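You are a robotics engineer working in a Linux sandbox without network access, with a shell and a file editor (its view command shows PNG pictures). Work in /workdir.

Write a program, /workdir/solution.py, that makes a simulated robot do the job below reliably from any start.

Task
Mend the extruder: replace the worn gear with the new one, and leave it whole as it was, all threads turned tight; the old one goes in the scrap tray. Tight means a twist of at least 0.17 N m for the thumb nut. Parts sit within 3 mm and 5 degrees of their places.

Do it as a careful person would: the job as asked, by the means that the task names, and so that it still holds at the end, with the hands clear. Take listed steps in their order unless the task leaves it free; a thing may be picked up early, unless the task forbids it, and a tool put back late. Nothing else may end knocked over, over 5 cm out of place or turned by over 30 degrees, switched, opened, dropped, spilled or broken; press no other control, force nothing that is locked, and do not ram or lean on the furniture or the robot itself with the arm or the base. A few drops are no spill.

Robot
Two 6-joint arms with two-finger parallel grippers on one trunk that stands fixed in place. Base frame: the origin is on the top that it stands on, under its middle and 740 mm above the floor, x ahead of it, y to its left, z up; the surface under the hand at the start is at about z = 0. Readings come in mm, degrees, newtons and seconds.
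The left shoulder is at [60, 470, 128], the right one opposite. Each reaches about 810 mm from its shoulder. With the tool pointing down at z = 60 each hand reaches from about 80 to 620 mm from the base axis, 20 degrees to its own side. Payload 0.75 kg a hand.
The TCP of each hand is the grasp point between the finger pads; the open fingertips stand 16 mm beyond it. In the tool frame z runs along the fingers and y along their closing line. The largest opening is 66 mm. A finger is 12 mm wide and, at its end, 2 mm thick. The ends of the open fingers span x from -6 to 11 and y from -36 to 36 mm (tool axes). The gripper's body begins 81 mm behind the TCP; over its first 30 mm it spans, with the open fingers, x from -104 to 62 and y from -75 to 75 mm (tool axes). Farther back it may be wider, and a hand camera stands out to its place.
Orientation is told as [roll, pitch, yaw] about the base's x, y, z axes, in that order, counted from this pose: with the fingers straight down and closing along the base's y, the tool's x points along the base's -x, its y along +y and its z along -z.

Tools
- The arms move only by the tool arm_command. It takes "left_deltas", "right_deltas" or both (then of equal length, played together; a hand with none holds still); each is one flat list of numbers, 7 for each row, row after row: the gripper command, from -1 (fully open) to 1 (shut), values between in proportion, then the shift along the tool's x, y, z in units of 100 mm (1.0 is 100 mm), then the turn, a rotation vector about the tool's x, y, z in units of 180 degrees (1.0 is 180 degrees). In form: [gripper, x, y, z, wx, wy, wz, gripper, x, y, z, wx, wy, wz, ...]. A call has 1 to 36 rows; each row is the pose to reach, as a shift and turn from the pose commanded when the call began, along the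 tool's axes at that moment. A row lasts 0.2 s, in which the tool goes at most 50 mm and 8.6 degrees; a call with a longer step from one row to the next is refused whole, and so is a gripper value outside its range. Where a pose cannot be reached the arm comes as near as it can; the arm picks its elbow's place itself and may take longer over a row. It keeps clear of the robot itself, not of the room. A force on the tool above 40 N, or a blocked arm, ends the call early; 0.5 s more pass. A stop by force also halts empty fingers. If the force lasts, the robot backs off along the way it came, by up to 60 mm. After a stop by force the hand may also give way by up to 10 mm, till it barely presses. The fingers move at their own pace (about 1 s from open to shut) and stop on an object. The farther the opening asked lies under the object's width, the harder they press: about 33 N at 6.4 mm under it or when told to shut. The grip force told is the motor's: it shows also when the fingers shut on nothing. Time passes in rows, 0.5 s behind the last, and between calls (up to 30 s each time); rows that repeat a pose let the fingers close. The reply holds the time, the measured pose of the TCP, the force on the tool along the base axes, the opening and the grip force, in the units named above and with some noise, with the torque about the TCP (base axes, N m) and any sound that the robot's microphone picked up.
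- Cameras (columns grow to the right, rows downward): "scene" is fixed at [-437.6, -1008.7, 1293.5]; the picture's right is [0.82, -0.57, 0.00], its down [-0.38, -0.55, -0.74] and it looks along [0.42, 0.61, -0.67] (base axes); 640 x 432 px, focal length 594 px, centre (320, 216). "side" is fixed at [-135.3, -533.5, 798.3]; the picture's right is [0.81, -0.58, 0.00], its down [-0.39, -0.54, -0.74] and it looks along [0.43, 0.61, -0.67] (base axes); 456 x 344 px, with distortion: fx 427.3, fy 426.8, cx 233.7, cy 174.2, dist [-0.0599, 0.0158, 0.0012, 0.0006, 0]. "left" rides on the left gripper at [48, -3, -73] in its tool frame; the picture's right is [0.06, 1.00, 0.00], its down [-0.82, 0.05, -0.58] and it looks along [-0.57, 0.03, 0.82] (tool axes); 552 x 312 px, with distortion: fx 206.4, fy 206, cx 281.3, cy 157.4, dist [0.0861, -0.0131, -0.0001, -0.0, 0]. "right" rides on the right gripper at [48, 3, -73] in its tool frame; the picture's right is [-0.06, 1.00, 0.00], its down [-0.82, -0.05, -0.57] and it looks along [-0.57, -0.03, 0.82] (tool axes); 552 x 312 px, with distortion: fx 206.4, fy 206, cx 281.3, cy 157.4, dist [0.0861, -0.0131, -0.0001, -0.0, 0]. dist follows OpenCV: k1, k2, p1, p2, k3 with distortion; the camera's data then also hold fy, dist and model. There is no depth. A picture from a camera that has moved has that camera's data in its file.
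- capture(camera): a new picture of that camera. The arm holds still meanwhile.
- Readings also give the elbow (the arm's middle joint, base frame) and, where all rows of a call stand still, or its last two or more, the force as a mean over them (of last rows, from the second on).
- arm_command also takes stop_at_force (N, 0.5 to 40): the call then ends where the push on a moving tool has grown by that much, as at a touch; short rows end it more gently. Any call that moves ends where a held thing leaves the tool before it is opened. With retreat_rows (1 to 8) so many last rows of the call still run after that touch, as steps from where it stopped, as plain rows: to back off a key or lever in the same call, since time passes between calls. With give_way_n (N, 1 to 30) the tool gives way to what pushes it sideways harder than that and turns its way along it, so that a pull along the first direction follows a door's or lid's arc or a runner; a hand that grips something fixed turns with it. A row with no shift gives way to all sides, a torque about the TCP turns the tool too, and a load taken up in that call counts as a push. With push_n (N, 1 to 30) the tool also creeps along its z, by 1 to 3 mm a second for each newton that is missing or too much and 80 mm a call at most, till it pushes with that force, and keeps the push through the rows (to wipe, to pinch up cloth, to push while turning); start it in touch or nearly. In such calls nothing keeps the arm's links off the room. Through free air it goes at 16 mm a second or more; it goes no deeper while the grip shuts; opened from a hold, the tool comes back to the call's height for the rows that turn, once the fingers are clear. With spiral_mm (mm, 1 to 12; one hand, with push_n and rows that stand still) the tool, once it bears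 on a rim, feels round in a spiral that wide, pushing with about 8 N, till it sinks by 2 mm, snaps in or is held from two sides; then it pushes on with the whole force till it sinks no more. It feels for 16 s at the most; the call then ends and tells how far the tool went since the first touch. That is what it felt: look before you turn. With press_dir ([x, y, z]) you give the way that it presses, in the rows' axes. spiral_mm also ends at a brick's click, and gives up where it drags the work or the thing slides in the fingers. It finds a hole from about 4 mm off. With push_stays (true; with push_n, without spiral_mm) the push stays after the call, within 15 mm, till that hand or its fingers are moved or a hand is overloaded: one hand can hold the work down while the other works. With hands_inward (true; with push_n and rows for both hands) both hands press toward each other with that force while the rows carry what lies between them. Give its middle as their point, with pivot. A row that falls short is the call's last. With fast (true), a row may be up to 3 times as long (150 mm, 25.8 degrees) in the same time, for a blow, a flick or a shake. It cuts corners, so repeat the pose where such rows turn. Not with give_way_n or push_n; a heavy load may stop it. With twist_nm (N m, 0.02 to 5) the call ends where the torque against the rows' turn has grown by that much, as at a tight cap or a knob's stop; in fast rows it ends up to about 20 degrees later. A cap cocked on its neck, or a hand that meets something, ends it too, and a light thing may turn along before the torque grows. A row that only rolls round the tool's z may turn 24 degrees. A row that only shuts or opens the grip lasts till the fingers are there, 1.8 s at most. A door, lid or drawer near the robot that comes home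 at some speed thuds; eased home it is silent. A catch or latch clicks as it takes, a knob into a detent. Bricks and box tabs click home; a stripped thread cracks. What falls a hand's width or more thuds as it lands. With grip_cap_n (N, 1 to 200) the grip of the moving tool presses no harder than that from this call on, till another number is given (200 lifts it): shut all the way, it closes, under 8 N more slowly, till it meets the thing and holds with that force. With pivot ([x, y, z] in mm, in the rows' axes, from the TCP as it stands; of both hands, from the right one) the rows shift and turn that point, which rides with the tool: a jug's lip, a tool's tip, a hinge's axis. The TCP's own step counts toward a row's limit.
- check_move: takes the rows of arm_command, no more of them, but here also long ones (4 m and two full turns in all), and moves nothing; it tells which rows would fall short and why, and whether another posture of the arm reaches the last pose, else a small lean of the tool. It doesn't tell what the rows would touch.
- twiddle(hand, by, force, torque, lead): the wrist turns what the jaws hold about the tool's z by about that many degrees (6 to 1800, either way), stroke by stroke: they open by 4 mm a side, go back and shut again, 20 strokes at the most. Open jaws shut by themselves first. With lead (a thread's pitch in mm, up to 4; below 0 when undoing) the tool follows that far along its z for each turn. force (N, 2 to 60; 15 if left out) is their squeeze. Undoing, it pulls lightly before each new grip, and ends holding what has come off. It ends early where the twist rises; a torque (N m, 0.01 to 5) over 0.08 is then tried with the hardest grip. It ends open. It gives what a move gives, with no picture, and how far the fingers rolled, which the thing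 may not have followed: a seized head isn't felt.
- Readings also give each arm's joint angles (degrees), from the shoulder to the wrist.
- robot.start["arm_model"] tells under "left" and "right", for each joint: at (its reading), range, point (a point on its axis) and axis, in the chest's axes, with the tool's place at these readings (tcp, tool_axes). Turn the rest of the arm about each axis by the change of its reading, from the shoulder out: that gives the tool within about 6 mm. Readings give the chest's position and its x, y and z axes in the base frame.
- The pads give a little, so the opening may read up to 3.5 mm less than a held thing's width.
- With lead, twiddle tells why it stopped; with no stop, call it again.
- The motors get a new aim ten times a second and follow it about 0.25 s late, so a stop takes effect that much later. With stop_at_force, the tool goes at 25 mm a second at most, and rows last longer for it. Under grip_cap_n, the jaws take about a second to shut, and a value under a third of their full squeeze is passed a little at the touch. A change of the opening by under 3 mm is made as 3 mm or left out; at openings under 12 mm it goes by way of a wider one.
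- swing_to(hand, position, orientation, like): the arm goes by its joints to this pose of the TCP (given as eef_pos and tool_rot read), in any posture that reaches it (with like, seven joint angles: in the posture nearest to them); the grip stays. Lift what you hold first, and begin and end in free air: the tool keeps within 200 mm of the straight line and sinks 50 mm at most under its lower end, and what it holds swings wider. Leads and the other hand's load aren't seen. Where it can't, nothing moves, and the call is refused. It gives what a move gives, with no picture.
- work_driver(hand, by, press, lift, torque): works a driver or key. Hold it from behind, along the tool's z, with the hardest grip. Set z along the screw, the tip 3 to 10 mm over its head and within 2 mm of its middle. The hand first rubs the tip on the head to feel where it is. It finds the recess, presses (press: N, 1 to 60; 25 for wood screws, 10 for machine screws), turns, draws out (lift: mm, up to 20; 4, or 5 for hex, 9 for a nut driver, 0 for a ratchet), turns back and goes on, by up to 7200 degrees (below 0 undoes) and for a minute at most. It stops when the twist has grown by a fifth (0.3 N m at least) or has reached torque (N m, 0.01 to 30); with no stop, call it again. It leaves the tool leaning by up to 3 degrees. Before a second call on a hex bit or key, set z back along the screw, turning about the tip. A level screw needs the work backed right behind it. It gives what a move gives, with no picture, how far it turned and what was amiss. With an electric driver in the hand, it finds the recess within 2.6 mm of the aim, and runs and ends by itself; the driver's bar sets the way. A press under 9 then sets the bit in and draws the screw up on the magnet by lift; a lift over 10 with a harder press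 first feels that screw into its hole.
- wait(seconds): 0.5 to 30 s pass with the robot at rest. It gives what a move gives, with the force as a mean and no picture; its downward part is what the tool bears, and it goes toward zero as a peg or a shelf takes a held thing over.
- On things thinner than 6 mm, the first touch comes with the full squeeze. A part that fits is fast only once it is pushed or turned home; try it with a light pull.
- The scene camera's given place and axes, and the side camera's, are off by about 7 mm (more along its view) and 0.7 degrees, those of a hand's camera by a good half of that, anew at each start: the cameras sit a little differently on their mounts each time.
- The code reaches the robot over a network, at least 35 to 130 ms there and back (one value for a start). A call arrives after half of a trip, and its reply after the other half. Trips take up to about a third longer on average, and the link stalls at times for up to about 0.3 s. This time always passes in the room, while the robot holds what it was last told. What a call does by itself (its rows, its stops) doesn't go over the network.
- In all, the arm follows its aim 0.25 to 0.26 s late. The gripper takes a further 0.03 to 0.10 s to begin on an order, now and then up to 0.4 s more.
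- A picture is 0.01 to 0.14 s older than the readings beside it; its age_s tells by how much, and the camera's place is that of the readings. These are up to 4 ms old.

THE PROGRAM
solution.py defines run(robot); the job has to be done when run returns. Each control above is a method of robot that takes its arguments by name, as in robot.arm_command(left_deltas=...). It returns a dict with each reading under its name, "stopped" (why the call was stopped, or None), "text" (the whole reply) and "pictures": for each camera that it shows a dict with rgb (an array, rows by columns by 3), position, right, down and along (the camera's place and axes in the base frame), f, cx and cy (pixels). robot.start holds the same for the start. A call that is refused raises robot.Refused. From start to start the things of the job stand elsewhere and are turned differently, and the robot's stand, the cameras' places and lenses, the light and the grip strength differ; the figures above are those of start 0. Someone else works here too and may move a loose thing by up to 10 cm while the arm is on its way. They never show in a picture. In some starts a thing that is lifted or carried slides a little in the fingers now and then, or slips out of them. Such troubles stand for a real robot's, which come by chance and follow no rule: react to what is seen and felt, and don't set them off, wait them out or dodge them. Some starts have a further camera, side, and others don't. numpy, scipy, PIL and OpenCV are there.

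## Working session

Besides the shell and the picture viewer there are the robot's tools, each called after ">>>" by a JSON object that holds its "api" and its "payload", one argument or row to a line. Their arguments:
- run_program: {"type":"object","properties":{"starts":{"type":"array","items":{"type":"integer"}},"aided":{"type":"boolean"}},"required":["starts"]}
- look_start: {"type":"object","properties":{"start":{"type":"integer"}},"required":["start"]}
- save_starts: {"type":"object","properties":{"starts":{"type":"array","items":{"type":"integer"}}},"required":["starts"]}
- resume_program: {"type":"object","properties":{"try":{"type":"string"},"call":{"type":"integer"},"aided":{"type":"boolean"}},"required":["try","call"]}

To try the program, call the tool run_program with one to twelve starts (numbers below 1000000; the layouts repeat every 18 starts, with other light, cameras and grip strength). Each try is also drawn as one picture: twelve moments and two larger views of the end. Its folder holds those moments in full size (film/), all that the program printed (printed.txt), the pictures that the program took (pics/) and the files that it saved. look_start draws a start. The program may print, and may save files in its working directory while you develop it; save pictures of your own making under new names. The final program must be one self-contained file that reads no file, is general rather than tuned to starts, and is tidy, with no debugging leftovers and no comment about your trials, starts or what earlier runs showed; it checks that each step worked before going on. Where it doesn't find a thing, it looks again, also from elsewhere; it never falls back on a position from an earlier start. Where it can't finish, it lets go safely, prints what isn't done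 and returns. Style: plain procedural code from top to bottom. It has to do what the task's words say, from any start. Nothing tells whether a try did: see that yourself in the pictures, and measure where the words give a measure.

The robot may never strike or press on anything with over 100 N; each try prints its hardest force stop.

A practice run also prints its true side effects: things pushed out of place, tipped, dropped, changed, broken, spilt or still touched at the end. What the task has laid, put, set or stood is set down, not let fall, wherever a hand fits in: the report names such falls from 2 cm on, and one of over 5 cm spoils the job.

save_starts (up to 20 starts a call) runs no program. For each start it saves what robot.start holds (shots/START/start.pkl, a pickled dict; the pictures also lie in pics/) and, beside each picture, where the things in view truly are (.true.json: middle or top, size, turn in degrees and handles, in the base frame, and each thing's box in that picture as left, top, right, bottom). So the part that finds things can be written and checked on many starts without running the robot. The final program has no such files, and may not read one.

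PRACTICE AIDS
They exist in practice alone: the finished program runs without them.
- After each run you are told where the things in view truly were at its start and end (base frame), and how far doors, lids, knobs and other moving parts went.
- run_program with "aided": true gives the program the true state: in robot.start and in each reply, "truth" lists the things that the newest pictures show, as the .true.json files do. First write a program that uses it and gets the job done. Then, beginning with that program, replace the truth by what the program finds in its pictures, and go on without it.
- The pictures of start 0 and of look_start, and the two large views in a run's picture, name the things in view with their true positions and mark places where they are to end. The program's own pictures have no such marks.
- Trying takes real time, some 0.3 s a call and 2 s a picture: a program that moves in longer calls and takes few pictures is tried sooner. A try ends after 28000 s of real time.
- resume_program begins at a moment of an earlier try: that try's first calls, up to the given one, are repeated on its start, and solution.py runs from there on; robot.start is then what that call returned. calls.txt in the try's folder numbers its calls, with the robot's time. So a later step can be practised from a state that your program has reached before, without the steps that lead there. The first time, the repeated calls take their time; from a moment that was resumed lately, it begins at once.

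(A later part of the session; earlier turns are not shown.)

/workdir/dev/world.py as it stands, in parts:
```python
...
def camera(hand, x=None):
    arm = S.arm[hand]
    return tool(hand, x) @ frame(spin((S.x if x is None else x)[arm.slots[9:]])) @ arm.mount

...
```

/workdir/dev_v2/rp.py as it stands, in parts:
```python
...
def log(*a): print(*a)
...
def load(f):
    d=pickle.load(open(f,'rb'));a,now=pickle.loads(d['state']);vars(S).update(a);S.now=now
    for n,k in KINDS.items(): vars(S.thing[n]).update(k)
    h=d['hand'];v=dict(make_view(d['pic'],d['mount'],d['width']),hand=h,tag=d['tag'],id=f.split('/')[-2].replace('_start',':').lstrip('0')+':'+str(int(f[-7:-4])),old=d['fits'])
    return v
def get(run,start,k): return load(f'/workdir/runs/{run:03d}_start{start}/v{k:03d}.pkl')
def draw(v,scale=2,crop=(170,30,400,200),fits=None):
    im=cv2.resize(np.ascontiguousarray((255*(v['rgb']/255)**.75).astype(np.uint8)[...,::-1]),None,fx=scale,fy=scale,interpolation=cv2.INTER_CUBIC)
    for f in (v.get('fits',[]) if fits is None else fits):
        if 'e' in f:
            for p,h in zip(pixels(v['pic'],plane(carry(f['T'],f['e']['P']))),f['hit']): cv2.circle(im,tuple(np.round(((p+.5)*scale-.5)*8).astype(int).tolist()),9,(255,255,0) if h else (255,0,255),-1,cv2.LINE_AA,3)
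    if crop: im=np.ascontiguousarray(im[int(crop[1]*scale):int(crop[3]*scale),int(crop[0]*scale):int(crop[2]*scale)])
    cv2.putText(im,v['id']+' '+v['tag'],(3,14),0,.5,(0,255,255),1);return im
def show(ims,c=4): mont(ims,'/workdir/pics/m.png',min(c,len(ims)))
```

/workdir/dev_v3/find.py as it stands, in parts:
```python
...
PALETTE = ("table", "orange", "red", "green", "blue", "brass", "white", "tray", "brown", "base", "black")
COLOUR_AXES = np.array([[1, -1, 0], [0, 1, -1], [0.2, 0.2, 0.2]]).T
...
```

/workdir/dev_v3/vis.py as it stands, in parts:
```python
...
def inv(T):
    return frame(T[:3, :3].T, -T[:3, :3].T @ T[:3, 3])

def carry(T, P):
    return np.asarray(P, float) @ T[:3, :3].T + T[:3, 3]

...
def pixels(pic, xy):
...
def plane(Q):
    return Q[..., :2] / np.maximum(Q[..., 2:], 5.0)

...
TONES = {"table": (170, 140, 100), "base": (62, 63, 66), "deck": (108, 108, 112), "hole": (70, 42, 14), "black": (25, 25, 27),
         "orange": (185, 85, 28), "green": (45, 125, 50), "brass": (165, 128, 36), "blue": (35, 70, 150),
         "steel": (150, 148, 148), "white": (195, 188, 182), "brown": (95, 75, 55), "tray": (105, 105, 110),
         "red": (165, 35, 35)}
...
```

```bash
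cd /workdir && cat dev/world.py dev/arm.py dev/hooks.py dev/rp.py dev/x8.py
```

```text
# ---------------------------------------------------------------- what is known
# One Kalman filter holds the errors of each arm's readings (joint offsets, a shift of its base, a turn of its
# camera) and the place and yaw of each thing that stands on the table.

from types import SimpleNamespace
S = SimpleNamespace()
SIDE = {"left": 1, "right": -1}
ARM_DOUBT = [0.8, 0.4, 0.4, 2.0, 2.2, 2.6, 4.5, 2.0, 1.0, 0.3, 0.3, 0.3]

def begin(robot):
    start = robot.start
    S.robot, S.now, S.chest, S.arm, S.thing = robot, dict(start), np.array(start["chest position"]), {}, {}
    for k, hand in enumerate(SIDE):
        pic, aim = start["pictures"][hand], read_tool(start, hand)
        mount, _ = fit_mount([(pic, start[hand + "_width"])], inv(aim) @ camera_frame(pic))
        S.arm[hand] = SimpleNamespace(model=start["arm_model"][hand], mount=mount, aim=aim, grip=-1.0, q=None,
                                      slots=np.arange(12) + 12 * k)
    for k, (name, kind) in enumerate(KINDS.items()):
        state = "fitted" if "home" in kind and name != "new gear" else "unseen"
        S.thing[name] = SimpleNamespace(**kind, state=state, floor=0.0, play=np.eye(4), seen_by=set(),
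                                        slots=np.arange(3) + 24 + 3 * k)
    S.leaflet = np.zeros(GRID.shape[:2], np.float32)
    S.x = np.zeros(24 + 3 * len(KINDS))
    S.P = np.diag(np.r_[ARM_DOUBT, ARM_DOUBT, np.ones(3 * len(KINDS))] ** 2)
    read_joints()

def read_joints():
    for hand, arm in S.arm.items():
        q = solve(arm.model, S.chest, read_tool(S.now, hand), np.array(S.now[hand + "_joint angles"])[JOINTS])
        if arm.q is not None:
            moved = np.minimum(np.abs(q - arm.q), 30)
            loosen(arm.slots[:9], np.sqrt(np.r_[moved * [1, 1, 1, 4, 4, 2] * 1e-4, [0.001 * moved[:3].sum()] * 3]))
        arm.q = q

def loosen(slots, by):
    S.P[slots, slots] += np.square(by)

def bias(hand):
    return S.x[S.arm[hand].slots[:6]]

def tool(hand, x=None):
    """Where the tool truly is, as far as the looks tell."""
    arm = S.arm[hand]
    error = (S.x if x is None else x)[arm.slots]
    return chain(arm.model, S.chest + error[6:9], arm.q + error[:6])[0]

def camera(hand, x=None):
    arm = S.arm[hand]
    return tool(hand, x) @ frame(spin((S.x if x is None else x)[arm.slots[9:]])) @ arm.mount

def pose(name, x=None):
    thing = S.thing[name]
    if thing.state in ("fitted", "perched"):
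        return home(name, x) @ thing.play
    if thing.state in SIDE:
        return tool(thing.state, x) @ thing.hold
    a, b, yaw = (S.x if x is None else x)[thing.slots]
    return flat(a, b, thing.floor, yaw)

def home(name, x=None):
    return pose("extruder", x) @ flat(*S.thing[name].home)

def yaw_of(T):
    return np.degrees(np.arctan2(T[1, 0], T[0, 0]))

def lay(name, T, mm, degrees, floor=0.0):
    """Take a thing to lie about there, whatever was known of it."""
    thing = S.thing[name]
    thing.state, thing.floor, thing.seen_by = "loose", floor, set()
    S.x[thing.slots] = *T[:2, 3], yaw_of(T)
    S.P[thing.slots], S.P[:, thing.slots] = 0, 0
    loosen(thing.slots, [mm, mm, degrees])

def shape_of(name):
    """A thing's slabs; the extruder's include those of its fitted parts."""
    if name != "extruder":
        return S.thing[name].shape
    shape = list(FRAME)
    for part in S.thing.values():
        if part.state == "fitted":
            x, y, z = part.home + part.play[:3, 3]
            shape += [dict(s, c=s["c"] + [x, y], z=(s["z"][0] + z, s["z"][1] + z),
                           holes=[(a + x, b + y, r) for a, b, r in s["holes"]],
                           edges=s["edges"] and s["tone"] not in ("brown", "hole", "black")) for s in part.shape]
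    return shape

def in_view(view, name):
    """The bodies as the camera should see them, the named one first. Of other trays only the floors count."""
    back = inv(camera(view["hand"]))
    bodies = [(shape_of(name), back @ pose(name))]
    for n, thing in S.thing.items():
        if n != name and thing.state not in ("fitted", "unseen", "lost"):
            floor = [dict(thing.shape[0], z=(TRAY_FLOOR - 1, TRAY_FLOOR - 1))]
            bodies.append((floor if "tray" in n else shape_of(n), back @ pose(n)))
    return bodies

def look(hand):
    pic = S.robot.capture(camera=hand)["pictures"][hand]
    return dict(make_view(pic, S.arm[hand].mount, S.now[hand + "_width"]), hand=hand)

def middle(name):
    return np.array([0, 0, 70.0 if name == "extruder" else S.thing[name].shape[0]["z"][1]])

def model_doubt(name, T):
    """What a fit of this thing may be off by, however well its edges agree."""
    eye = inv(T)[:3, 3] - middle(name)
    size, C = S.thing[name].size, np.zeros((6, 6))
    C[:3, :3] = 0.12 ** 2 * np.eye(3) + np.outer(eye, eye) * (0.12 / size) ** 2
    C[3:, 3:] = np.diag(np.square([200 / size ** 2, 200 / size ** 2, 4 / size]))
    return C

def slopes(hand, name, x):
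    """A thing as the camera should see it, and how that changes with each entry of the filter."""
    seen = lambda y: inv(camera(hand, y)) @ pose(name, y)
    T, H = seen(x), np.zeros((6, len(x)))
    for k in np.r_[S.arm[hand].slots, S.thing[name].slots]:
        H[:, k] = change(T, seen(x + 0.01 * (np.arange(len(x)) == k)), middle(name)) / 0.01
    return T, H

def merit(fit):
    return fit["good"] * fit["count"]

def best_fit(view, name, prior, doubt, starts):
    """Fit a thing from one start after another, till its edges agree well."""
    (shape, _), *others = in_view(view, name)
    best = None
    for T in starts:
        fit = fit_body(view, [(shape, T)] + others, prior, doubt, middle(name))
        best = fit if best is None or merit(fit) > merit(best) else best
        if best["good"] > 0.8 and best["count"] >= 12:
            break
    best["ok"] = best["good"] > 0.55 and best["count"] >= 12 and best["surprise"] < 7
    note(view, name, best, best["ok"], prior)
    return best

def match(view, name):
    """Fit a thing that stands on the table to a picture, starting from where it should be."""
    centre = middle(name)
    T, H = slopes(view["hand"], name, S.x)
    C = H @ S.P @ H.T + model_doubt(name, T)
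    blur = np.sqrt(np.trace(C[:3, :3])) * view["pic"]["f"] / np.linalg.norm(carry(T, centre))
    if blur <= 2:
        return best_fit(view, name, T, C, [T])
    (shape, _), *others = in_view(view, name)
    turn = min(int(np.sqrt(C[5, 5]) * 0.8), 6) if S.thing[name].period else 0
    tilts = [(0, 0), (3, 0), (-3, 0), (0, 3), (0, -3)] if C[3, 3] + C[4, 4] > 2 and turn else [(0, 0)]
    starts = (seek_body(view, [(shape, nudge(T, np.r_[0, 0, 0, tilt, 0], centre))] + others,
                        int(min(2.5 * blur + 4, 50)), 3 * np.arange(-turn, turn + 1), centre) for tilt in tilts)
    return best_fit(view, name, T, C, starts)

def observe(view, name):
    """Learn from a picture of a thing, which may have been nudged. True if it is there, False if it plainly isn't."""
    fit, x, before = match(view, name), S.x, S.P.copy()
    if fit["good"] < 0.72 or fit["surprise"] > 3.5:
        loosen(S.thing[name].slots, [4, 4, 3])
        nudged = match(view, name)
        if nudged["ok"] and merit(nudged) > merit(fit) * (0.95 if fit["surprise"] > 3.5 else 1.2):
            fit = nudged
        else:
            S.P = before
    if not fit["ok"]:
        return False if fit["edges"] >= 20 and (fit["good"] < 0.35 or fit["surprise"] >= 7) else None
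    for _ in range(2):
        T, H = slopes(view["hand"], name, x)
        noise = model_doubt(name, T)
        K = S.P @ H.T @ np.linalg.inv(H @ S.P @ H.T + noise)
        x = S.x + K @ (change(T, fit["T"], middle(name)) + H @ (x - S.x))
    keep = np.eye(len(x)) - K @ H
    S.x, S.P = x, keep @ S.P @ keep.T + K @ (noise + fit["doubt"]) @ K.T
    S.thing[name].seen_by.add(view["hand"])
    return True

def observe_held(view, name):
    """See how a part lies in the fingers, where it may have slid or swung. Tells whether it was seen."""
    hand, part = view["hand"], S.thing[name]
    back = inv(camera(hand)) @ tool(hand)
    A = np.kron(np.eye(2), part.gripped[:3, :3])
    doubt = A.T @ np.diag(np.square([0.8, 0.3, 3.0, 0.4, 2.0, 0.6])) @ A
    starts = [back @ frame(p=[0, 0, slide]) @ part.hold for slide in (0, 4, 8, -4)]
    fit = best_fit(view, name, back @ part.gripped, doubt, starts)
    if fit["ok"]:
        part.hold = inv(back) @ fit["T"]
    log('   hold', part.hold[:3, 3] - part.gripped[:3, 3], turn_of(part.hold @ inv(part.gripped)))
    return fit["ok"]

def gauge(view, name, heights):
    """See how a part sits on its pins, at about one of these heights. Tells whether it was seen there."""
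    part, T = S.thing[name], inv(camera(view["hand"])) @ home(name)
    tilt = 0.5 if "nut" in name else 2.5
    doubt = np.diag(np.square([0.6, 0.6, 2.0 + np.ptp(heights), tilt, tilt, 1.0]))
    part.state = "perched"
    fit = best_fit(view, name, T @ flat(0, 0, np.mean(heights)), doubt, [T @ flat(0, 0, z) for z in heights])
    if fit["ok"]:
        part.play = inv(T) @ fit["T"]
    log('   play', part.play[:3, 3], turn_of(part.play))
    return fit["ok"]

def tray_under(T):
    """The tray in which this place lies, if any."""
    for name in ("scrap tray", "spares tray"):
        if S.thing[name].state == "loose" and np.abs(carry(inv(pose(name)), T[:3, 3])[:2]).max() < 78:
            return name

def guesses(view, cam, name):
    """Poses of a thing that the colours in a picture suggest, with their scores."""
    thing = S.thing[name]
    if name == "extruder":
        cover = S.thing["cover"]
        if cover.state != "fitted":
            return spots(view, cam, FRAME[:1], 0, 360)
        return [(score, T @ inv(flat(*cover.home))) for score, T in spots(view, cam, cover.shape, 80, 360)]
    if "tray" in name:
        return spots(view, cam, thing.shape, 0, thing.period)
    found, others = [], [n for n, t in S.thing.items() if n != name and t.state == "loose" and "tray" not in n]
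    for score, T in spots(view, cam, thing.shape, 0, thing.period, 6):
        if all(np.linalg.norm(gap(T, pose(n))[:2]) > 15 for n in others) and S.leaflet[cell(T[:2, 3])] < 20:
            found.append((score + 0.3, raised(T, TRAY_FLOOR)) if tray_under(T) else (score, T))
    return sorted(found, key=lambda item: -item[0])

def search(view, name):
    """Look for a thing in the whole of a hand's picture."""
    thing = S.thing[name]
    before, best, place = (S.x.copy(), S.P.copy(), thing.state, thing.floor), 0, None
    for score, T in guesses(view, camera(view["hand"]), name)[:6 if thing.period == 360 else 3]:
        if score > 0.2:
            lay(name, T, 8, 5, T[2, 3])
            fit = match(view, name)
            if fit["ok"] and merit(fit) > best and fit["good"] > 0.65:
                best, place = merit(fit), pose(name)
    S.x, S.P, thing.state, thing.floor = before
    if best:
        lay(name, place, 8, 5, place[2, 3])
    return bool(best and observe(view, name))
# ---------------------------------------------------------------- the arms

TIP = 16.3
STIFF = np.array([1e9, 4.0, 4.0, 1e9, 2.5, 1e9])
PLAY = np.array([0.15, 0.35, 0.28, 0.1, 0.14, 0.1])

    """A step didn't work and may be tried anew."""

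def width(hand):
    return S.now[hand + "_width"]

def held_by(hand):
    return next((name for name, thing in S.thing.items() if thing.state == hand), None)

def command(hand, rows, end, **options):
    """One call of the arm. It notices a part that has left the fingers, and a stop that wasn't asked for."""
    try:
        reply = S.robot.arm_command(**{hand + "_deltas": [float(v) for v in rows]}, **options)
    except S.robot.Refused as refusal:
        raise Again(f"a move of the {hand} arm was refused: {refusal}")
    S.now.update(reply)
    read_joints()
    arm, reply["short"] = S.arm[hand], "out of reach" in reply["text"]
    if reply["stopped"] or reply["short"]:
        arm.aim = read_tool(S.now, hand)
    else:
        arm.aim = chain(arm.model, S.chest, arm.q + lag(hand))[0] if "push_n" in options else end
    trace(hand, options, reply)
    name = held_by(hand)
    if name and width(hand) < S.thing[name].width - 4:
        lay(name, pose(name), 30, 30)
        S.thing[name].state = "lost"
        raise Again(f"the {name} slipped out of the fingers")
    if reply["stopped"] and not options:
        S.thing["extruder"].seen_by.clear()
        raise Again(f"the {hand} hand was stopped on its way")
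    return reply

def part_way(A, g, t):
    return frame(spin(g[3:] * t) @ A[:3, :3], A[:3, 3] + g[:3] * t)

def play(hand, poses, **options):
    """Run rows through poses given as the arm reads them."""
    arm, path = S.arm[hand], []
    for A, B in zip([arm.aim, *poses], poses):
        g = gap(A, B)
        n = int(max(np.linalg.norm(g[:3]) / 45, np.linalg.norm(g[3:]) / 8.4)) + 1
        path += [part_way(A, g, k / n) for k in range(1, n + 1)]
    for k in range(0, len(path), 36):
        rows = []
        for T in path[k:k + 36]:
            D = inv(arm.aim) @ T
            rows += [arm.grip, *(D[:3, 3] / 100), *(turn_of(D) / 180)]
        reply = command(hand, rows, T, **options)
        if reply["stopped"] or reply["short"]:
            break
    return reply

def joints_for(hand, T):
    """The joint readings at which the tool truly stands at T."""
    arm = S.arm[hand]
    return solve(arm.model, S.chest + S.x[arm.slots[6:9]], T, arm.q + bias(hand)) - bias(hand)

def aim_for(hand, T):
    return chain(S.arm[hand].model, S.chest, joints_for(hand, T))[0]

def move(hand, T, mm):
    """Go straight to a true pose nearby, by so many mm a row."""
    aim = S.arm[hand].aim
    g = gap(aim, aim_for(hand, T))
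    n = int(np.linalg.norm(g[:3]) / mm) + 1
    return play(hand, [part_way(aim, g, min(k, n) / n) for k in range(1, n + 2)])

def shift(hand, up, mm=5.0, **options):
    """Raise or lower the aim."""
    aim, n = S.arm[hand].aim, int(abs(up) / mm) + 1
    return play(hand, [raised(aim, up * min(k, n) / n) for k in range(1, n + 2)], **options)

def rise(hand, z, mm=10.0):
    """Go straight up till the tool is truly that high."""
    for _ in range(3):
        if tool(hand)[2, 3] < z - 1:
            shift(hand, z + 4 - tool(hand)[2, 3], mm)

def roll(hand, by, up=0.0, step=22.0, **options):
    """Turn about the tool's axis; above zero is the way that tightens."""
    arm, n = S.arm[hand], int(abs(by) / step) + 1
    rows = [v for t in np.arange(1, n + 1) / n for v in (arm.grip, 0, 0, -up * t / 100, 0, 0, by * t / 180)]
    return command(hand, rows, arm.aim @ flat(0, 0, -up, by), **options)

def lag(hand):
    """How far each motor's aim lies ahead of its joint, from the torque that it tells."""
    J = chain(S.arm[hand].model, S.chest, S.arm[hand].q)[1]
    F = np.array(S.now[hand + "_wrist_force"])
    M = np.array(S.now[hand + "_moment"]) + np.cross([0, 0, 0.2], F)
    return -(np.degrees(J[:3]).T @ F / 1000 + J[3:].T @ M) / STIFF

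def coax(hand, T):
    """One step toward T, with each joint's aim led by what its friction takes."""
    arm, g = S.arm[hand], gap(tool(hand), T)
    g[:3] *= min(1, 10 / (np.linalg.norm(g[:3]) + 1e-9))
    weight = np.array([1, 1, 0.6, 0.8, 0.8, 1.0])
    A = chain(arm.model, S.chest, arm.q + bias(hand))[1] * weight[:, None]
    want = np.linalg.solve(A.T @ A + np.diag([0.3, 1.5, 1.0, 0.1, 0.1, 0.01]), A.T @ (weight * g))
    ahead = np.where(STIFF < 10, PLAY * np.clip(want / 0.08, -1, 1) - lag(hand), 0)
    aimed = solve(arm.model, S.chest, arm.aim, arm.q)
    return play(hand, [chain(arm.model, S.chest, aimed + want + 0.7 * ahead)[0]] * 3)

def ease(hand):
    """Take the strain off the motors, so that the tool neither pushes nor creeps."""
    arm = S.arm[hand]
    play(hand, [chain(arm.model, S.chest, solve(arm.model, S.chest, arm.aim, arm.q) - lag(hand))[0]] * 2)

def settle(hand, T, across=0.5, along=1.0, tries=10):
    """Work the joints through their friction till the tool stands at T."""
    for _ in range(tries):
        g = gap(tool(hand), T)
        if np.hypot(*g[:2]) < across and abs(g[2]) < along and np.abs(g[3:]).max() < 0.8:
            break
        coax(hand, T)

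def open_to(hand, mm):
    arm = S.arm[hand]
    arm.grip = float(np.clip(1 - mm / 33.0, -1, 1))
    play(hand, [arm.aim])

def press(hand, newtons, **options):
    play(hand, [S.arm[hand].aim] * 8, push_n=newtons, **options)
    ease(hand)

def upright(x, y, tip_z, yaw):
    """The tool pointing down with its fingertips there."""
    return flat(x, y, tip_z + TIP, yaw) @ frame(DOWN)

def tips(hand):
    return carry(tool(hand), [0, 0, TIP])

def heading(T):
    """The yaw of a tool that points down."""
    return yaw_of(T @ frame(DOWN))
import pickle as _pk, base64 as _b64, zlib as _zl
_n = [0]; _log = []; _truth = {}
np.set_printoptions(suppress=True, linewidth=220, precision=1)
def log(*a):
    if not _log: _log.append(open('log.txt', 'w'))
    print(*a, file=_log[0], flush=True)
def trace(hand, kw, r):
    t = tips(hand)
    if S.thing['extruder'].state == 'loose': t = carry(inv(pose('extruder')), t)
    extra = [l for l in r['text'].split('\n') if not l.startswith(('left_', 'right_', 'time', 'chest', 'left joints', 'right joints'))]
    log(f"{r['time']:.1f} {hand[0]}", t, 'F', np.array(r[hand + '_wrist_force']), 'Mz', r[hand + '_moment'][2], 'q6 %.0f' % S.arm[hand].q[5], 'w', r[hand + '_width'], kw or '', r['stopped'] or '', extra or '')
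def _state():
    return {k: v for k, v in vars(S).items() if k not in ('robot', 'now')}, {k: v for k, v in S.now.items() if k not in ('pictures', 'arm_model')}
def note(view, name, fit, ok, prior):
    if 'k' not in view:
        _n[0] += 1; view['k'] = _n[0]; view['fits'] = []; view['state'] = _pk.dumps(_state())
    d = change(prior, fit['T'], middle(name)) if name in S.thing else np.zeros(6)
    log(f"  v{view['k']} {name} {'ok' if ok else 'NO'} good {fit['good']:.2f} n {fit['count']} sur {fit.get('surprise', 0):.1f} d", d)
    view['fits'].append({k: (v if k != 'e' else dict(P=v['P'])) for k, v in fit.items() if k in ('T', 'e', 'hit', 'good', 'count')})
    h = view['hand']
    _pk.dump(dict(tag=name, hand=h, pic=view['pic'], mount=S.arm[h].mount if h in S.arm else None, width=width(h) if h in S.arm else 0, fits=view['fits'], state=view['state']), open(f"v{view['k']:03d}.pkl", 'wb'))
def snap(hand, tag='snap'):
    v = look(hand); note(v, tag, dict(T=np.eye(4), good=0, count=0), True, np.eye(4)); return v
def checkpoint(label):
    log('==', label, S.now['time']); _pk.dump(_state(), open(f'state_{label}.pkl', 'wb'))
def restore(robot, blob):
    a, now = _pk.loads(_zl.decompress(_b64.b64decode(blob))); vars(S).update(a); S.robot = robot; S.now = dict(now); S.now.update(robot.start); read_joints()
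def truth(hand='scene'):
    r = S.robot.capture(camera=hand)
    out = {t['name'] + ('2' if t['name'] == 'thumb nut' and sum(u['name'] == 'thumb nut' for u in r['truth'][:i]) else ''): t for i, t in enumerate(r.get('truth', [])) if 'centre' in t}
    log('   truth', [(n, t['centre'], t['yaw'], t['tilt']) for n, t in out.items() if 'leaflet' not in n and 'tray' not in n])
    return out
import sys,glob,pickle;sys.path.insert(0,'/workdir/dev')
from mont import mont
for _f in ('vis','kin','parts','find','world','arm'): exec(open(f'/workdir/dev/{_f}.py').read())
np.set_printoptions(suppress=True,linewidth=200,precision=2)
def note(view,name,fit,ok,prior): view.setdefault('fits',[]).append(dict(fit,name=name,ok=ok,d=change(prior,fit['T'],middle(name))))
def log(*a): print(*a)
def files(run,start='*'): return sorted(glob.glob(f'/workdir/runs/{run:03d}_start{start}/v*.pkl'))
def load(f):
    d=pickle.load(open(f,'rb'));a,now=pickle.loads(d['state']);vars(S).update(a);S.now=now
    for n,k in KINDS.items(): vars(S.thing[n]).update(k)
    h=d['hand'];v=dict(make_view(d['pic'],d['mount'],d['width']),hand=h,tag=d['tag'],id=f.split('/')[-2].replace('_start',':').lstrip('0')+':'+str(int(f[-7:-4])),old=d['fits'])
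    return v
def get(run,start,k): return load(f'/workdir/runs/{run:03d}_start{start}/v{k:03d}.pkl')
def draw(v,scale=2,crop=(170,30,400,200),fits=None):
    im=cv2.resize(np.ascontiguousarray((255*(v['rgb']/255)**.75).astype(np.uint8)[...,::-1]),None,fx=scale,fy=scale,interpolation=cv2.INTER_CUBIC)
    for f in (v.get('fits',[]) if fits is None else fits):
        if 'e' in f:
            for p,h in zip(pixels(v['pic'],plane(carry(f['T'],f['e']['P']))),f['hit']): cv2.circle(im,tuple(np.round(((p+.5)*scale-.5)*8).astype(int).tolist()),9,(255,255,0) if h else (255,0,255),-1,cv2.LINE_AA,3)
    if crop: im=np.ascontiguousarray(im[int(crop[1]*scale):int(crop[3]*scale),int(crop[0]*scale):int(crop[2]*scale)])
    cv2.putText(im,v['id']+' '+v['tag'],(3,14),0,.5,(0,255,255),1);return im
def show(ims,c=4): mont(ims,'/workdir/pics/m.png',min(c,len(ims)))
def run(robot):
    begin(robot); attempt(survey)
    rng = np.random.default_rng(int(abs(S.now['left_eef_pos'][0] * 1000 + pose('extruder')[0, 3] * 77)) % 99991)
    names = {'knob': 'feed knob', 'nut A': 'thumb nut', 'nut B': 'thumb nut', 'cover': 'extruder cover', 'lever': 'idler lever', 'worn gear': 'worn gear', 'new gear': 'new gear'}
    gone = []
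    for name in names:
        try:
            make_sure(name); hand = hand_for(pose(name)); part = S.thing[name]
            (unscrew if 'nut' in name else take)(hand, name)
            goal = home(name) if name == 'new gear' else free_spot(hand, name, False); t = rng.uniform(.3, .9)
            A = pose(name); T = flat(*(A[:2, 3] + t * (goal[:2, 3] - A[:2, 3])), 0, yaw_of(A))
            travel(hand, raised(T @ inv(part.hold), 38)) if False else None
            pts = np.vstack([hand_points(width(hand)), carry(part.hold, underside(name))]); G = T @ inv(part.hold)
            P = carry(G, pts); up = (np.clip(widened(heights([name]), 16)[cell(P[:, :2])], 18, 220) + 20 - P[:, 2]).max()
            travel(hand, raised(G, up)); tilt = rng.choice([0, 0, 45])
            if tilt: rise(hand, 150); move(hand, tool(hand) @ frame(spin([0, tilt * rng.choice([-1, 1]), 0])), 10)
            at = pose(name)[:3, 3]; lay(name, pose(name), 30, 30); part.state = 'lost'
            play(hand, [S.arm[hand].aim]); S.arm[hand].grip = 1 - (part.width + 5) / 33
            play(hand, [S.arm[hand].aim @ flat(0, 0, -1), S.arm[hand].aim @ flat(0, 0, -2)]); open_to(hand, 66); robot.wait(seconds=2)
            v = hover(hand, at[:2], 175, 0, 35); tr = robot.capture(camera=hand)['truth'] + robot.capture(camera='scene')['truth']
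            c = [u for u in tr if u['name'] == names[name] and 'centre' in u and all(np.linalg.norm(np.array(u['centre']) - g) > 4 for g in gone)]
            if name == 'nut A': c = [u for u in c if np.linalg.norm(np.array(u['centre']) - home('nut B')[:3, 3]) > 20]
            if not c: print(name, 'from', at.round(), tilt, 'GONE'); continue
            u = c[0]; gone.append(np.array(u['centre'])); xy = np.array(u['centre'][:2], float); ks = []
            note(v, name, dict(T=np.eye(4), good=0, count=0), True, np.eye(4)); ks.append(v['k'])
            if stretch(nearest(flat(*xy, 0)), flat(*xy, 0)) < 600:
                hand = hand_for(flat(*xy, 0)); open_to(hand, 66)
                for yaw in (0, 100, -100):
                    for tip in (60, 100, 140):
                        if room(upright(*(xy - 25 * spin([0, 0, yaw])[:2, 0]), tip, yaw)[None], hand_points(66), heights([]))[0] >= 22: break
                    v = hover(hand, xy, max(tip, u['centre'][2] + 50), yaw, 25); observe(v, 'extruder'); ks.append(v['k'])
            print(name, 'from', at[2].round(), tilt, 'rel', carry(inv(pose('extruder')), u['centre']).round(), 'tilt', u['tilt'])
            _pk.dump(dict(name=name, ks=ks, truth=u, tilt=tilt, at=at), open(f'drop_{name}.pkl', 'wb'))
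            lay(name, flat(*xy, 0, u['yaw']), 5, 5, max(u['centre'][2] - 5, 0))
        except Again as e:
            print(name, e); break
```

```bash
cd /workdir && tail -40 runs/025_start14/log.txt | cut -c1-220; echo ------; grep -n -B25 "slipped" runs/025_start6/log.txt | cut -c1-220 | head -70
```

```text
   rough extruder 0.7745580164835425 [290.6 -51.6] -75.00000000000003
   rough scrap tray 0.9402198296896037 [ 420.  -302.5] 37.5
   rough spares tray 0.7443594228009386 [325.  267.5] 15.000000000000002
14.2 r [  1.6 -20.5 174.8] F [ -5.8 -13.6  -5.7] Mz -0.05 q6 48 w 66.1   
  v1 extruder NO good 0.39 n 62 sur 2.7 d [29.7  1.9  0.2 -1.  -0.7  4.6]
  v1 extruder ok good 0.95 n 185 sur 1.2 d [-1.3  2.2 -0.3  1.5 -0.4  3.8]
  v1 extruder ok good 0.95 n 185 sur 1.2 d [-1.3  2.2 -0.3  1.5 -0.4  3.8]
20.2 r [  0.5  -2.8 132. ] F [-5.1 -9.  -2.3] Mz 0.0 q6 87 w 66.1   
  v2 extruder ok good 0.90 n 277 sur 2.2 d [ 2.5  0.7 -0.3 -0.1  0.   0. ]
22.9 r [ -0.5  -0.4 132. ] F [-0.2  0.4  1.5] Mz -0.04 q6 42 w 66.1   
  v3 extruder ok good 0.91 n 247 sur 0.8 d [ 0.1 -0.1 -0.1 -0.  -0.   0. ]
29.6 r [260.3  -3.  171.9] F [9.9 5.9 2. ] Mz 0.04 q6 25 w 66.1   
  v4 scrap tray ok good 1.00 n 96 sur 1.1 d [ 0.2 -1.6 -0.5  0.1 -0.3 -3. ]
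  v4 scrap tray ok good 1.00 n 96 sur 1.1 d [ 0.2 -1.6 -0.5  0.1 -0.3 -3. ]
32.2 r [ 263.7 -110.4  249.8] F [7.2 4.8 4.4] Mz -0.01 q6 31 w 66.1   
34.3 l [-315.5   35.6  178.5] F [ 0.4 -0.1  4.1] Mz -0.01 q6 45 w 66.1   
  v5 spares tray ok good 0.55 n 48 sur 1.1 d [-0.6 -0.9  1.6  0.9 -0.7  2. ]
38.5 l [-241.3   73.   175.9] F [-6.1  6.9 -4.8] Mz -0.04 q6 126 w 66.1   
  v6 spares tray ok good 0.87 n 77 sur 2.5 d [-4.4 -5.3  4.6  2.1 -0.9 -4.4]
  v6 spares tray ok good 0.87 n 77 sur 2.5 d [-4.4 -5.3  4.6  2.1 -0.9 -4.4]
== survey_ 38.5
42.3 l [-375.6   41.5  249.5] F [ 5.9 -5.3  2.5] Mz 0.01 q6 36 w 66.1   
45.8 r [-22.4  -1.3 133.9] F [ -7.9 -15.8  -4.8] Mz 0.01 q6 44 w 38.8   
  v7 extruder ok good 0.89 n 216 sur 0.4 d [ 0.2  0.1  0.1 -0.  -0.   0. ]
47.4 r [-25.1   0.9 119.1] F [2.  3.3 5.4] Mz 0.0 q6 44 w 38.8   
  v8 extruder ok good 0.88 n 212 sur 0.5 d [-0.   0.1 -0.   0.  -0.   0. ]
48.8 r [-25.7  -0.1 111. ] F [1.5 2.5 4.9] Mz -0.02 q6 44 w 38.8   
  v9 extruder ok good 0.87 n 209 sur 1.3 d [-0.   0.2  0.   0.  -0.  -0. ]
50.7 r [-25.5  -0.4  95.8] F [1.1 2.2 4.9] Mz 0.01 q6 44 w 38.8   
  v10 extruder ok good 0.79 n 290 sur 0.8 d [ 0.1 -0.1  0.1 -0.   0.   0. ]
52.2 r [-24.6  -1.2  88.6] F [-5.  -6.9 -0.6] Mz 0.0 q6 44 w 38.8   
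53.4 r [-24.5   0.1  88.7] F [-1.  -1.1 -2.1] Mz 0.02 q6 44 w 38.8   
54.5 r [-24.6   0.2  89.1] F [ 3.   6.6 -3. ] Mz -0.02 q6 44 w 38.8   
55.7 r [-24.9   0.4  90.6] F [ 4.4  9.4 -1.6] Mz -0.01 q6 44 w 38.8   
56.9 r [-24.9   0.4  91. ] F [ 4.1  8.4 -3.6] Mz 0.07 q6 44 w 38.8   
58.1 r [-23.7  -0.1  91.1] F [ 2.   1.7 -2.8] Mz -0.01 q6 44 w 38.8   
59.3 r [-23.8  -0.1  91.4] F [ 0.3  1.  -2.6] Mz 0.06 q6 44 w 38.8   
60.5 r [-26.1  -0.8  91.6] F [ 3.5  7.2 -0.8] Mz 0.0 q6 44 w 38.8   
61.7 r [-24.9  -0.4  89.3] F [ 7.9 17.2  1.4] Mz -0.03 q6 44 w 38.8   
62.9 r [-24.1  -0.8  89.6] F [-1.8 -2.6 -4.5] Mz -0.01 q6 44 w 38.8   
------
```

```bash
cd /workdir && tail -22 runs/025_start6/log.txt | cut -c1-260; cat runs/025_start6/printed.txt | tail
```

```text
  v51 extruder ok good 0.74 n 60 sur 1.0 d [-0.7 -0.4 -0.9 -0.1  0.1 -0. ]
455.1 l [-50.7 114.1 115.4] F [ 2.5 -1.1 -6.8] Mz -0.02 q6 137 w 66.0   
456.4 l [-51.3 114.1 128.3] F [ 2.7 -0.2 -6.1] Mz 0.01 q6 137 w 66.0   
462.8 l [-86.9 143.5 128.3] F [ 9.9 -6.2  0.1] Mz 0.01 q6 -69 w 66.0   
464.5 l [-86.3 144.5  66.7] F [-0.8  0.8  4.2] Mz -0.05 q6 -70 w 66.0   
  v52 extruder ok good 0.68 n 131 sur 1.4 d [ 0.3 -0.6  0.2 -0.1 -0.  -0.3]
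  v52 extruder ok good 0.69 n 134 sur 0.4 d [ 0.5 -0.8  0.1 -0.1 -0.  -0.4]
467.3 l [-90.6 143.9 116.5] F [ 2.6 -1.2 -6.2] Mz 0.03 q6 -69 w 66.0   
468.5 l [-90.5 144.  127.9] F [ 2.1 -1.5 -5. ] Mz 0.01 q6 -69 w 66.0   
470.9 l [-11.1   0.4 132.3] F [-5.9  8.5 -2.9] Mz -0.04 q6 3 w 66.0   
  v53 extruder ok good 0.96 n 214 sur 1.8 d [ 0.4  0.6  1.   0.1 -0.   0.1]
472.6 l [ -7.   -0.3 113.4] F [0.2 0.  4.2] Mz 0.0 q6 3 w 66.0   
  v54 extruder ok good 0.94 n 236 sur 0.6 d [-0.1 -0.   0.   0.   0.1  0. ]
474.0 l [ -8.9  -0.2 103.8] F [-2.5  2.4  0.4] Mz 0.04 q6 3 w 66.0   
  v55 extruder ok good 0.94 n 258 sur 0.7 d [-0.  -0.1  0.2  0.   0.  -0. ]
476.1 l [-9.4 -0.1 81.4] F [ 0.2 -1.2  4. ] Mz 0.01 q6 3 w 66.0   
  v56 extruder ok good 0.94 n 266 sur 2.0 d [-0.1 -0.3  0.3  0.  -0.  -0. ]
477.6 l [-9.   0.2 76.5] F [ 0.2 -1.   4.1] Mz 0.03 q6 3 w 66.0   
478.6 l [-9.1  0.8 76.2] F [0.8 0.3 1. ] Mz 0.01 q6 4 w 66.0   
480.4 l [-8.5  0.6 76.1] F [-2.1  2.1  0.9] Mz -0.02 q6 3 w 51.2   
482.6 l [-9.8  1.2 81.7] F [ 2.1 -1.2 -7.2] Mz 0.02 q6 4 w 51.2   
484.9 l [-11.2   0.6  94.3] F [ 0.4 -2.4  0.1] Mz -0.02 q6 3 w 0.0  stopped in row 7 (left hand): the held thing left the tool; the commanded pose is now the measured one ['stopped in row 7 (left hand): the held thing left the tool; the commanded pose is now t
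knob from 45.0 0 rel [-38. -88.   9.] tilt 0
nut A from 134.0 45 rel [ -44. -130.    7.] tilt 0
nut B from 139.0 45 rel [-73. 125.  12.] tilt 90
cover the cover slipped out of the fingers
```

```bash
cd /workdir/dev && cat > t23.py <<'EOF'
from rp import *
import rp
ims=[]
for f in sorted(glob.glob('/workdir/runs/025_start*/drop_*.pkl')):
    d=pickle.load(open(f,'rb')); st=int(f.split('_start')[1].split('/')[0]); u=d['truth']
    print(st,d['name'],d['ks'],u['centre'],u['yaw'],u['tilt'],u.get('size'))
    if u['tilt']>3 and len(d['ks'])>1:
        v=get(25,st,d['ks'][2]); c=pixels(v['pic'],plane(carry(inv(camera(v['hand'])),u['centre'])))
        x,y=int(np.clip(c[0],70,480)),int(np.clip(c[1],60,250))
        v['tag']=d['name']+' %d'%u['tilt']
        ims.append(draw(v,2,(x-70,y-60,x+70,y+60),[]))
show(ims,5)
EOF
python3 t23.py
```

```text
0 cover [58, 59, 60, 61] [373.0, 185.0, 3.0] -42.0 0 [134.0, 52.0, 6.0]
0 knob [11, 12, 13, 14] [308.0, 184.0, 9.0] -46.0 0 [28.0, 28.0, 18.0]
0 lever [67, 68, 69, 70] [209.0, 93.0, 36.0] -50.0 61 [35.0, 76.0, 12.0]
0 new gear [86, 87, 88, 89] [296.0, 257.0, 11.0] -65.0 0 [47.0, 48.0, 22.0]
0 nut A [30, 31, 32, 33] [115.0, 223.0, 7.0] 124.0 0 [24.0, 24.0, 13.0]
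0 nut B [49, 50, 51, 52] [365.0, 136.0, 7.0] 124.0 0 [24.0, 24.0, 13.0]
0 worn gear [76, 77, 78, 79] [62.0, 45.0, 11.0] -40.0 0 [47.0, 48.0, 22.0]
1 cover [58, 59, 60, 61] [245.0, 239.0, 9.0] -158.0 13 [134.0, 52.0, 6.0]
1 knob [11, 12, 13, 14] [153.0, 203.0, 9.0] -133.0 0 [28.0, 28.0, 18.0]
1 lever [67, 68, 69, 70] [282.0, 73.0, 11.0] -140.0 8 [35.0, 76.0, 12.0]
1 new gear [86, 87, 88, 89] [261.0, 299.0, 14.0] -118.0 7 [47.0, 48.0, 22.0]
1 nut A [30, 31, 32, 33] [379.0, 348.0, 7.0] -122.0 180 [24.0, 24.0, 13.0]
1 nut B [49, 50, 51, 52] [425.0, 114.0, 12.0] 177.0 90 [24.0, 24.0, 13.0]
1 worn gear [76, 77, 78, 79] [144.0, 199.0, 29.0] -140.0 0 [47.0, 48.0, 22.0]
2 cover [59, 60, 61, 62] [268.0, 169.0, 16.0] -72.0 168 [134.0, 52.0, 6.0]
2 knob [12, 13, 14, 15] [284.0, 105.0, 14.0] -85.0 90 [28.0, 28.0, 18.0]
2 lever [68, 69, 70, 71] [215.0, 83.0, 10.0] -71.0 26 [35.0, 76.0, 12.0]
2 new gear [87, 88, 89, 90] [305.0, 183.0, 12.0] -54.0 140 [47.0, 48.0, 22.0]
2 nut A [31, 32, 33, 34] [368.0, 213.0, 7.0] 96.0 0 [24.0, 24.0, 13.0]
2 nut B [50, 51, 52, 53] [241.0, 63.0, 7.0] 101.0 0 [24.0, 24.0, 13.0]
2 worn gear [77, 78, 79, 80] [247.0, 165.0, 18.0] -97.0 12 [47.0, 48.0, 22.0]
3 cover [58, 59, 60, 61] [109.0, 159.0, 10.0] -66.0 9 [134.0, 52.0, 6.0]
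3 knob [11, 12, 13, 14] [286.0, 184.0, 9.0] -51.0 0 [28.0, 28.0, 18.0]
3 lever [67, 68, 69, 70] [306.0, 131.0, 12.0] -49.0 8 [35.0, 76.0, 12.0]
3 new gear [86, 87, 88, 89] [261.0, 159.0, 17.0] -94.0 17 [47.0, 48.0, 22.0]
3 nut A [30, 31, 32, 33] [220.0, 241.0, 7.0] 111.0 0 [24.0, 24.0, 13.0]
3 nut B [49, 50, 51, 52] [325.0, 230.0, 7.0] 146.0 0 [24.0, 24.0, 13.0]
3 worn gear [76, 77, 78, 79] [267.0, 197.0, 12.0] -50.0 140 [47.0, 48.0, 22.0]
5 cover [58, 59, 60, 61] [193.0, 140.0, 12.0] -144.0 159 [134.0, 52.0, 6.0]
5 knob [11, 12, 13, 14] [218.0, 109.0, 9.0] -155.0 180 [28.0, 28.0, 18.0]
5 lever [67, 68, 69, 70] [164.0, 129.0, 19.0] -136.0 21 [35.0, 76.0, 12.0]
5 new gear [86, 87, 88, 89] [201.0, 140.0, 23.0] -86.0 15 [47.0, 48.0, 22.0]
5 nut A [30, 31, 32, 33] [313.0, 212.0, 7.0] 36.0 0 [24.0, 24.0, 13.0]
5 nut B [49, 50, 51, 52] [202.0, 191.0, 7.0] -132.0 180 [24.0, 24.0, 13.0]
5 worn gear [76, 77, 78, 79] [172.0, 172.0, 17.0] -149.0 15 [47.0, 48.0, 22.0]
6 knob [11, 12, 13, 14] [219.0, 114.0, 9.0] -52.0 0 [28.0, 28.0, 18.0]
6 nut A [30, 31, 32, 33] [182.0, 93.0, 7.0] 80.0 0 [24.0, 24.0, 13.0]
6 nut B [49, 50, 51, 52] [362.0, 277.0, 12.0] -24.0 90 [24.0, 24.0, 13.0]
9 cover [58, 59, 60, 61] [158.0, 194.0, 3.0] -96.0 0 [134.0, 52.0, 6.0]
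9 knob [11, 12, 13, 14] [291.0, 169.0, 19.0] -86.0 0 [28.0, 28.0, 18.0]
9 lever [67, 68, 69, 70] [364.0, 198.0, 6.0] -88.0 0 [35.0, 76.0, 12.0]
9 new gear [86, 87, 88, 89] [289.0, 289.0, 27.0] -84.0 0 [47.0, 48.0, 22.0]
9 nut A [30, 31, 32, 33] [314.0, 210.0, 7.0] 100.0 0 [24.0, 24.0, 13.0]
9 nut B [49, 50, 51, 52] [364.0, 138.0, 7.0] 93.0 0 [24.0, 24.0, 13.0]
9 worn gear [76, 77, 78, 79] [313.0, 113.0, 18.0] -83.0 19 [47.0, 48.0, 22.0]
```

View /workdir/pics/m.png

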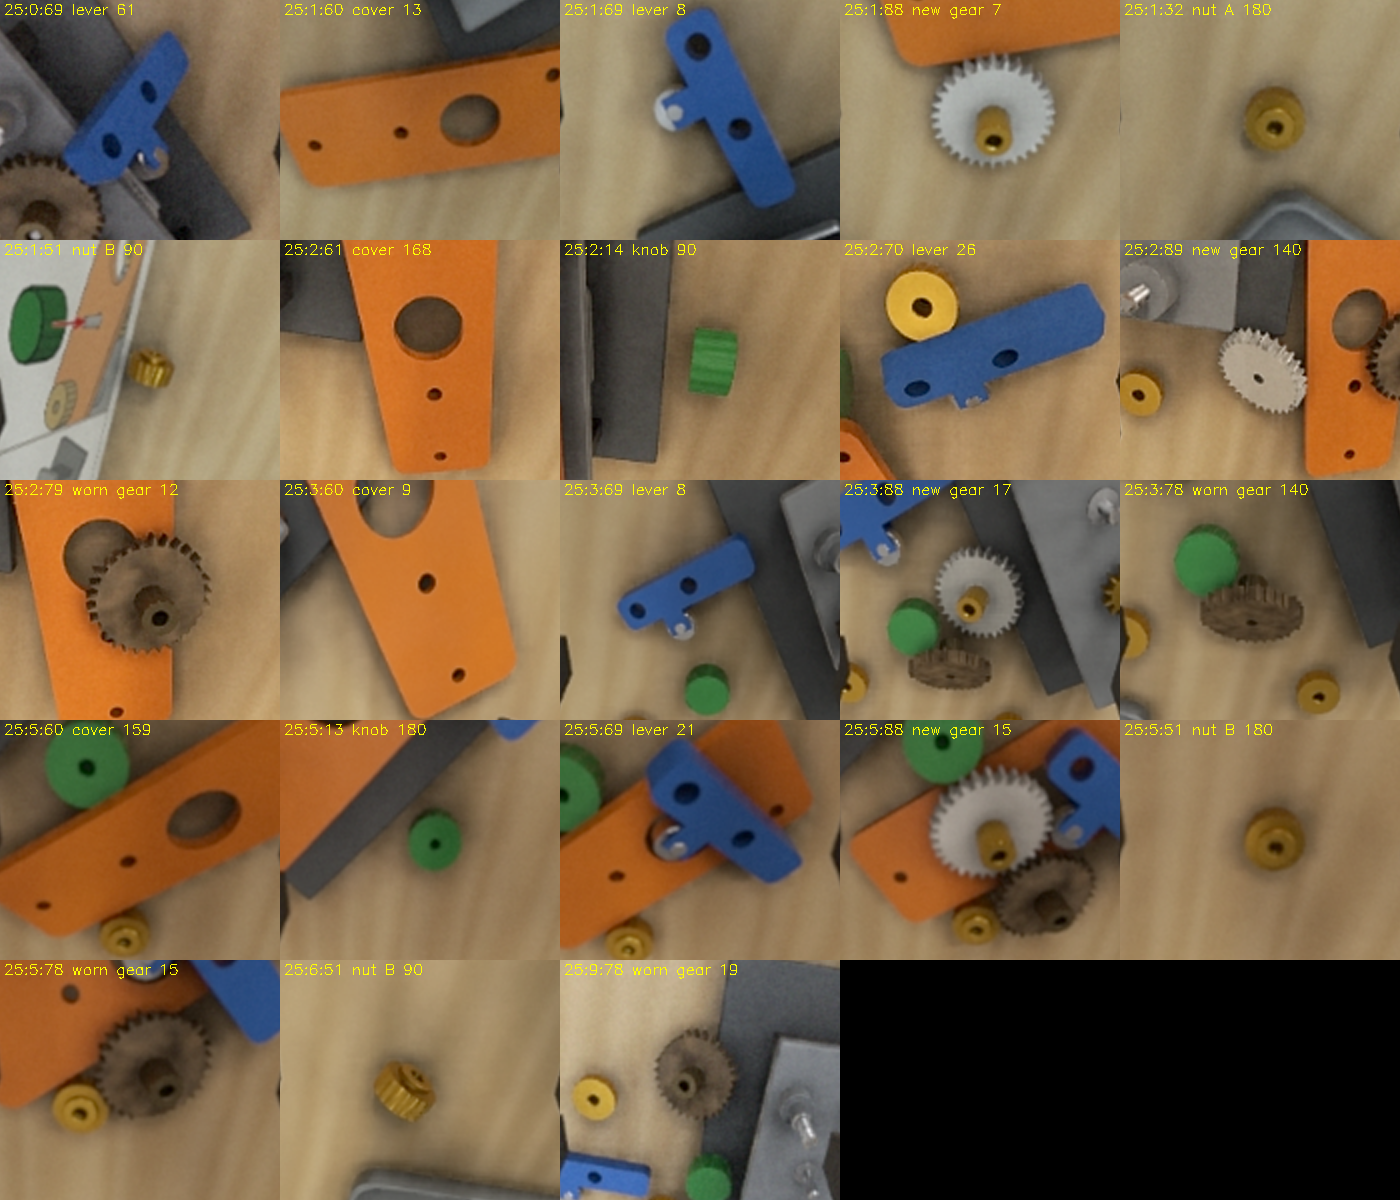

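```bash
cd /workdir/dev && cat > t24.py <<'EOF'
from rp import *
def odds_of(colour, shown):
    wood = shown & (colour[..., 0] - colour[..., 2] > 0.2) & (np.abs(colour[..., 0] - colour[..., 1] - 0.15) < 0.25)
    tones = np.log(np.array([TONES[t] for t in PALETTE]) + 12.0)
    c = (colour - np.median(colour[wood], 0) + tones[0]) @ COLOUR_AXES
    apart = ((c[..., None, :] - tones @ COLOUR_AXES) ** 2).sum(-1)
    odds = np.exp((apart.min(-1, keepdims=True) - apart) / 0.02)
    return odds / odds.sum(-1, keepdims=True)
ims=[]
for f in sorted(glob.glob('/workdir/runs/025_start*/drop_*.pkl')):
    d=pickle.load(open(f,'rb')); st=int(f.split('_start')[1].split('/')[0]); u=d['truth']
    if u['tilt']>3 and len(d['ks'])>1:
        v=get(25,st,d['ks'][2]); c=pixels(v['pic'],plane(carry(inv(camera(v['hand'])),u['centre'])))
        x,y=int(np.clip(c[0],70,480)),int(np.clip(c[1],60,250))
        v['tag']=d['name']+' %d'%u['tilt']
        o=odds_of(v['log'],v['free']>0.5)
        cols=np.array([TONES[t] for t in PALETTE],float); cols[PALETTE.index('brass')]=(255,230,0); cols[0]=(200,200,160); cols[PALETTE.index('white')]=255
        v['rgb']=(o@cols).astype(np.float32)
        ims.append(draw(v,2,(x-70,y-60,x+70,y+60),[]))
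show(ims,5)
EOF
python3 t24.py
```

```text
(no output)
```

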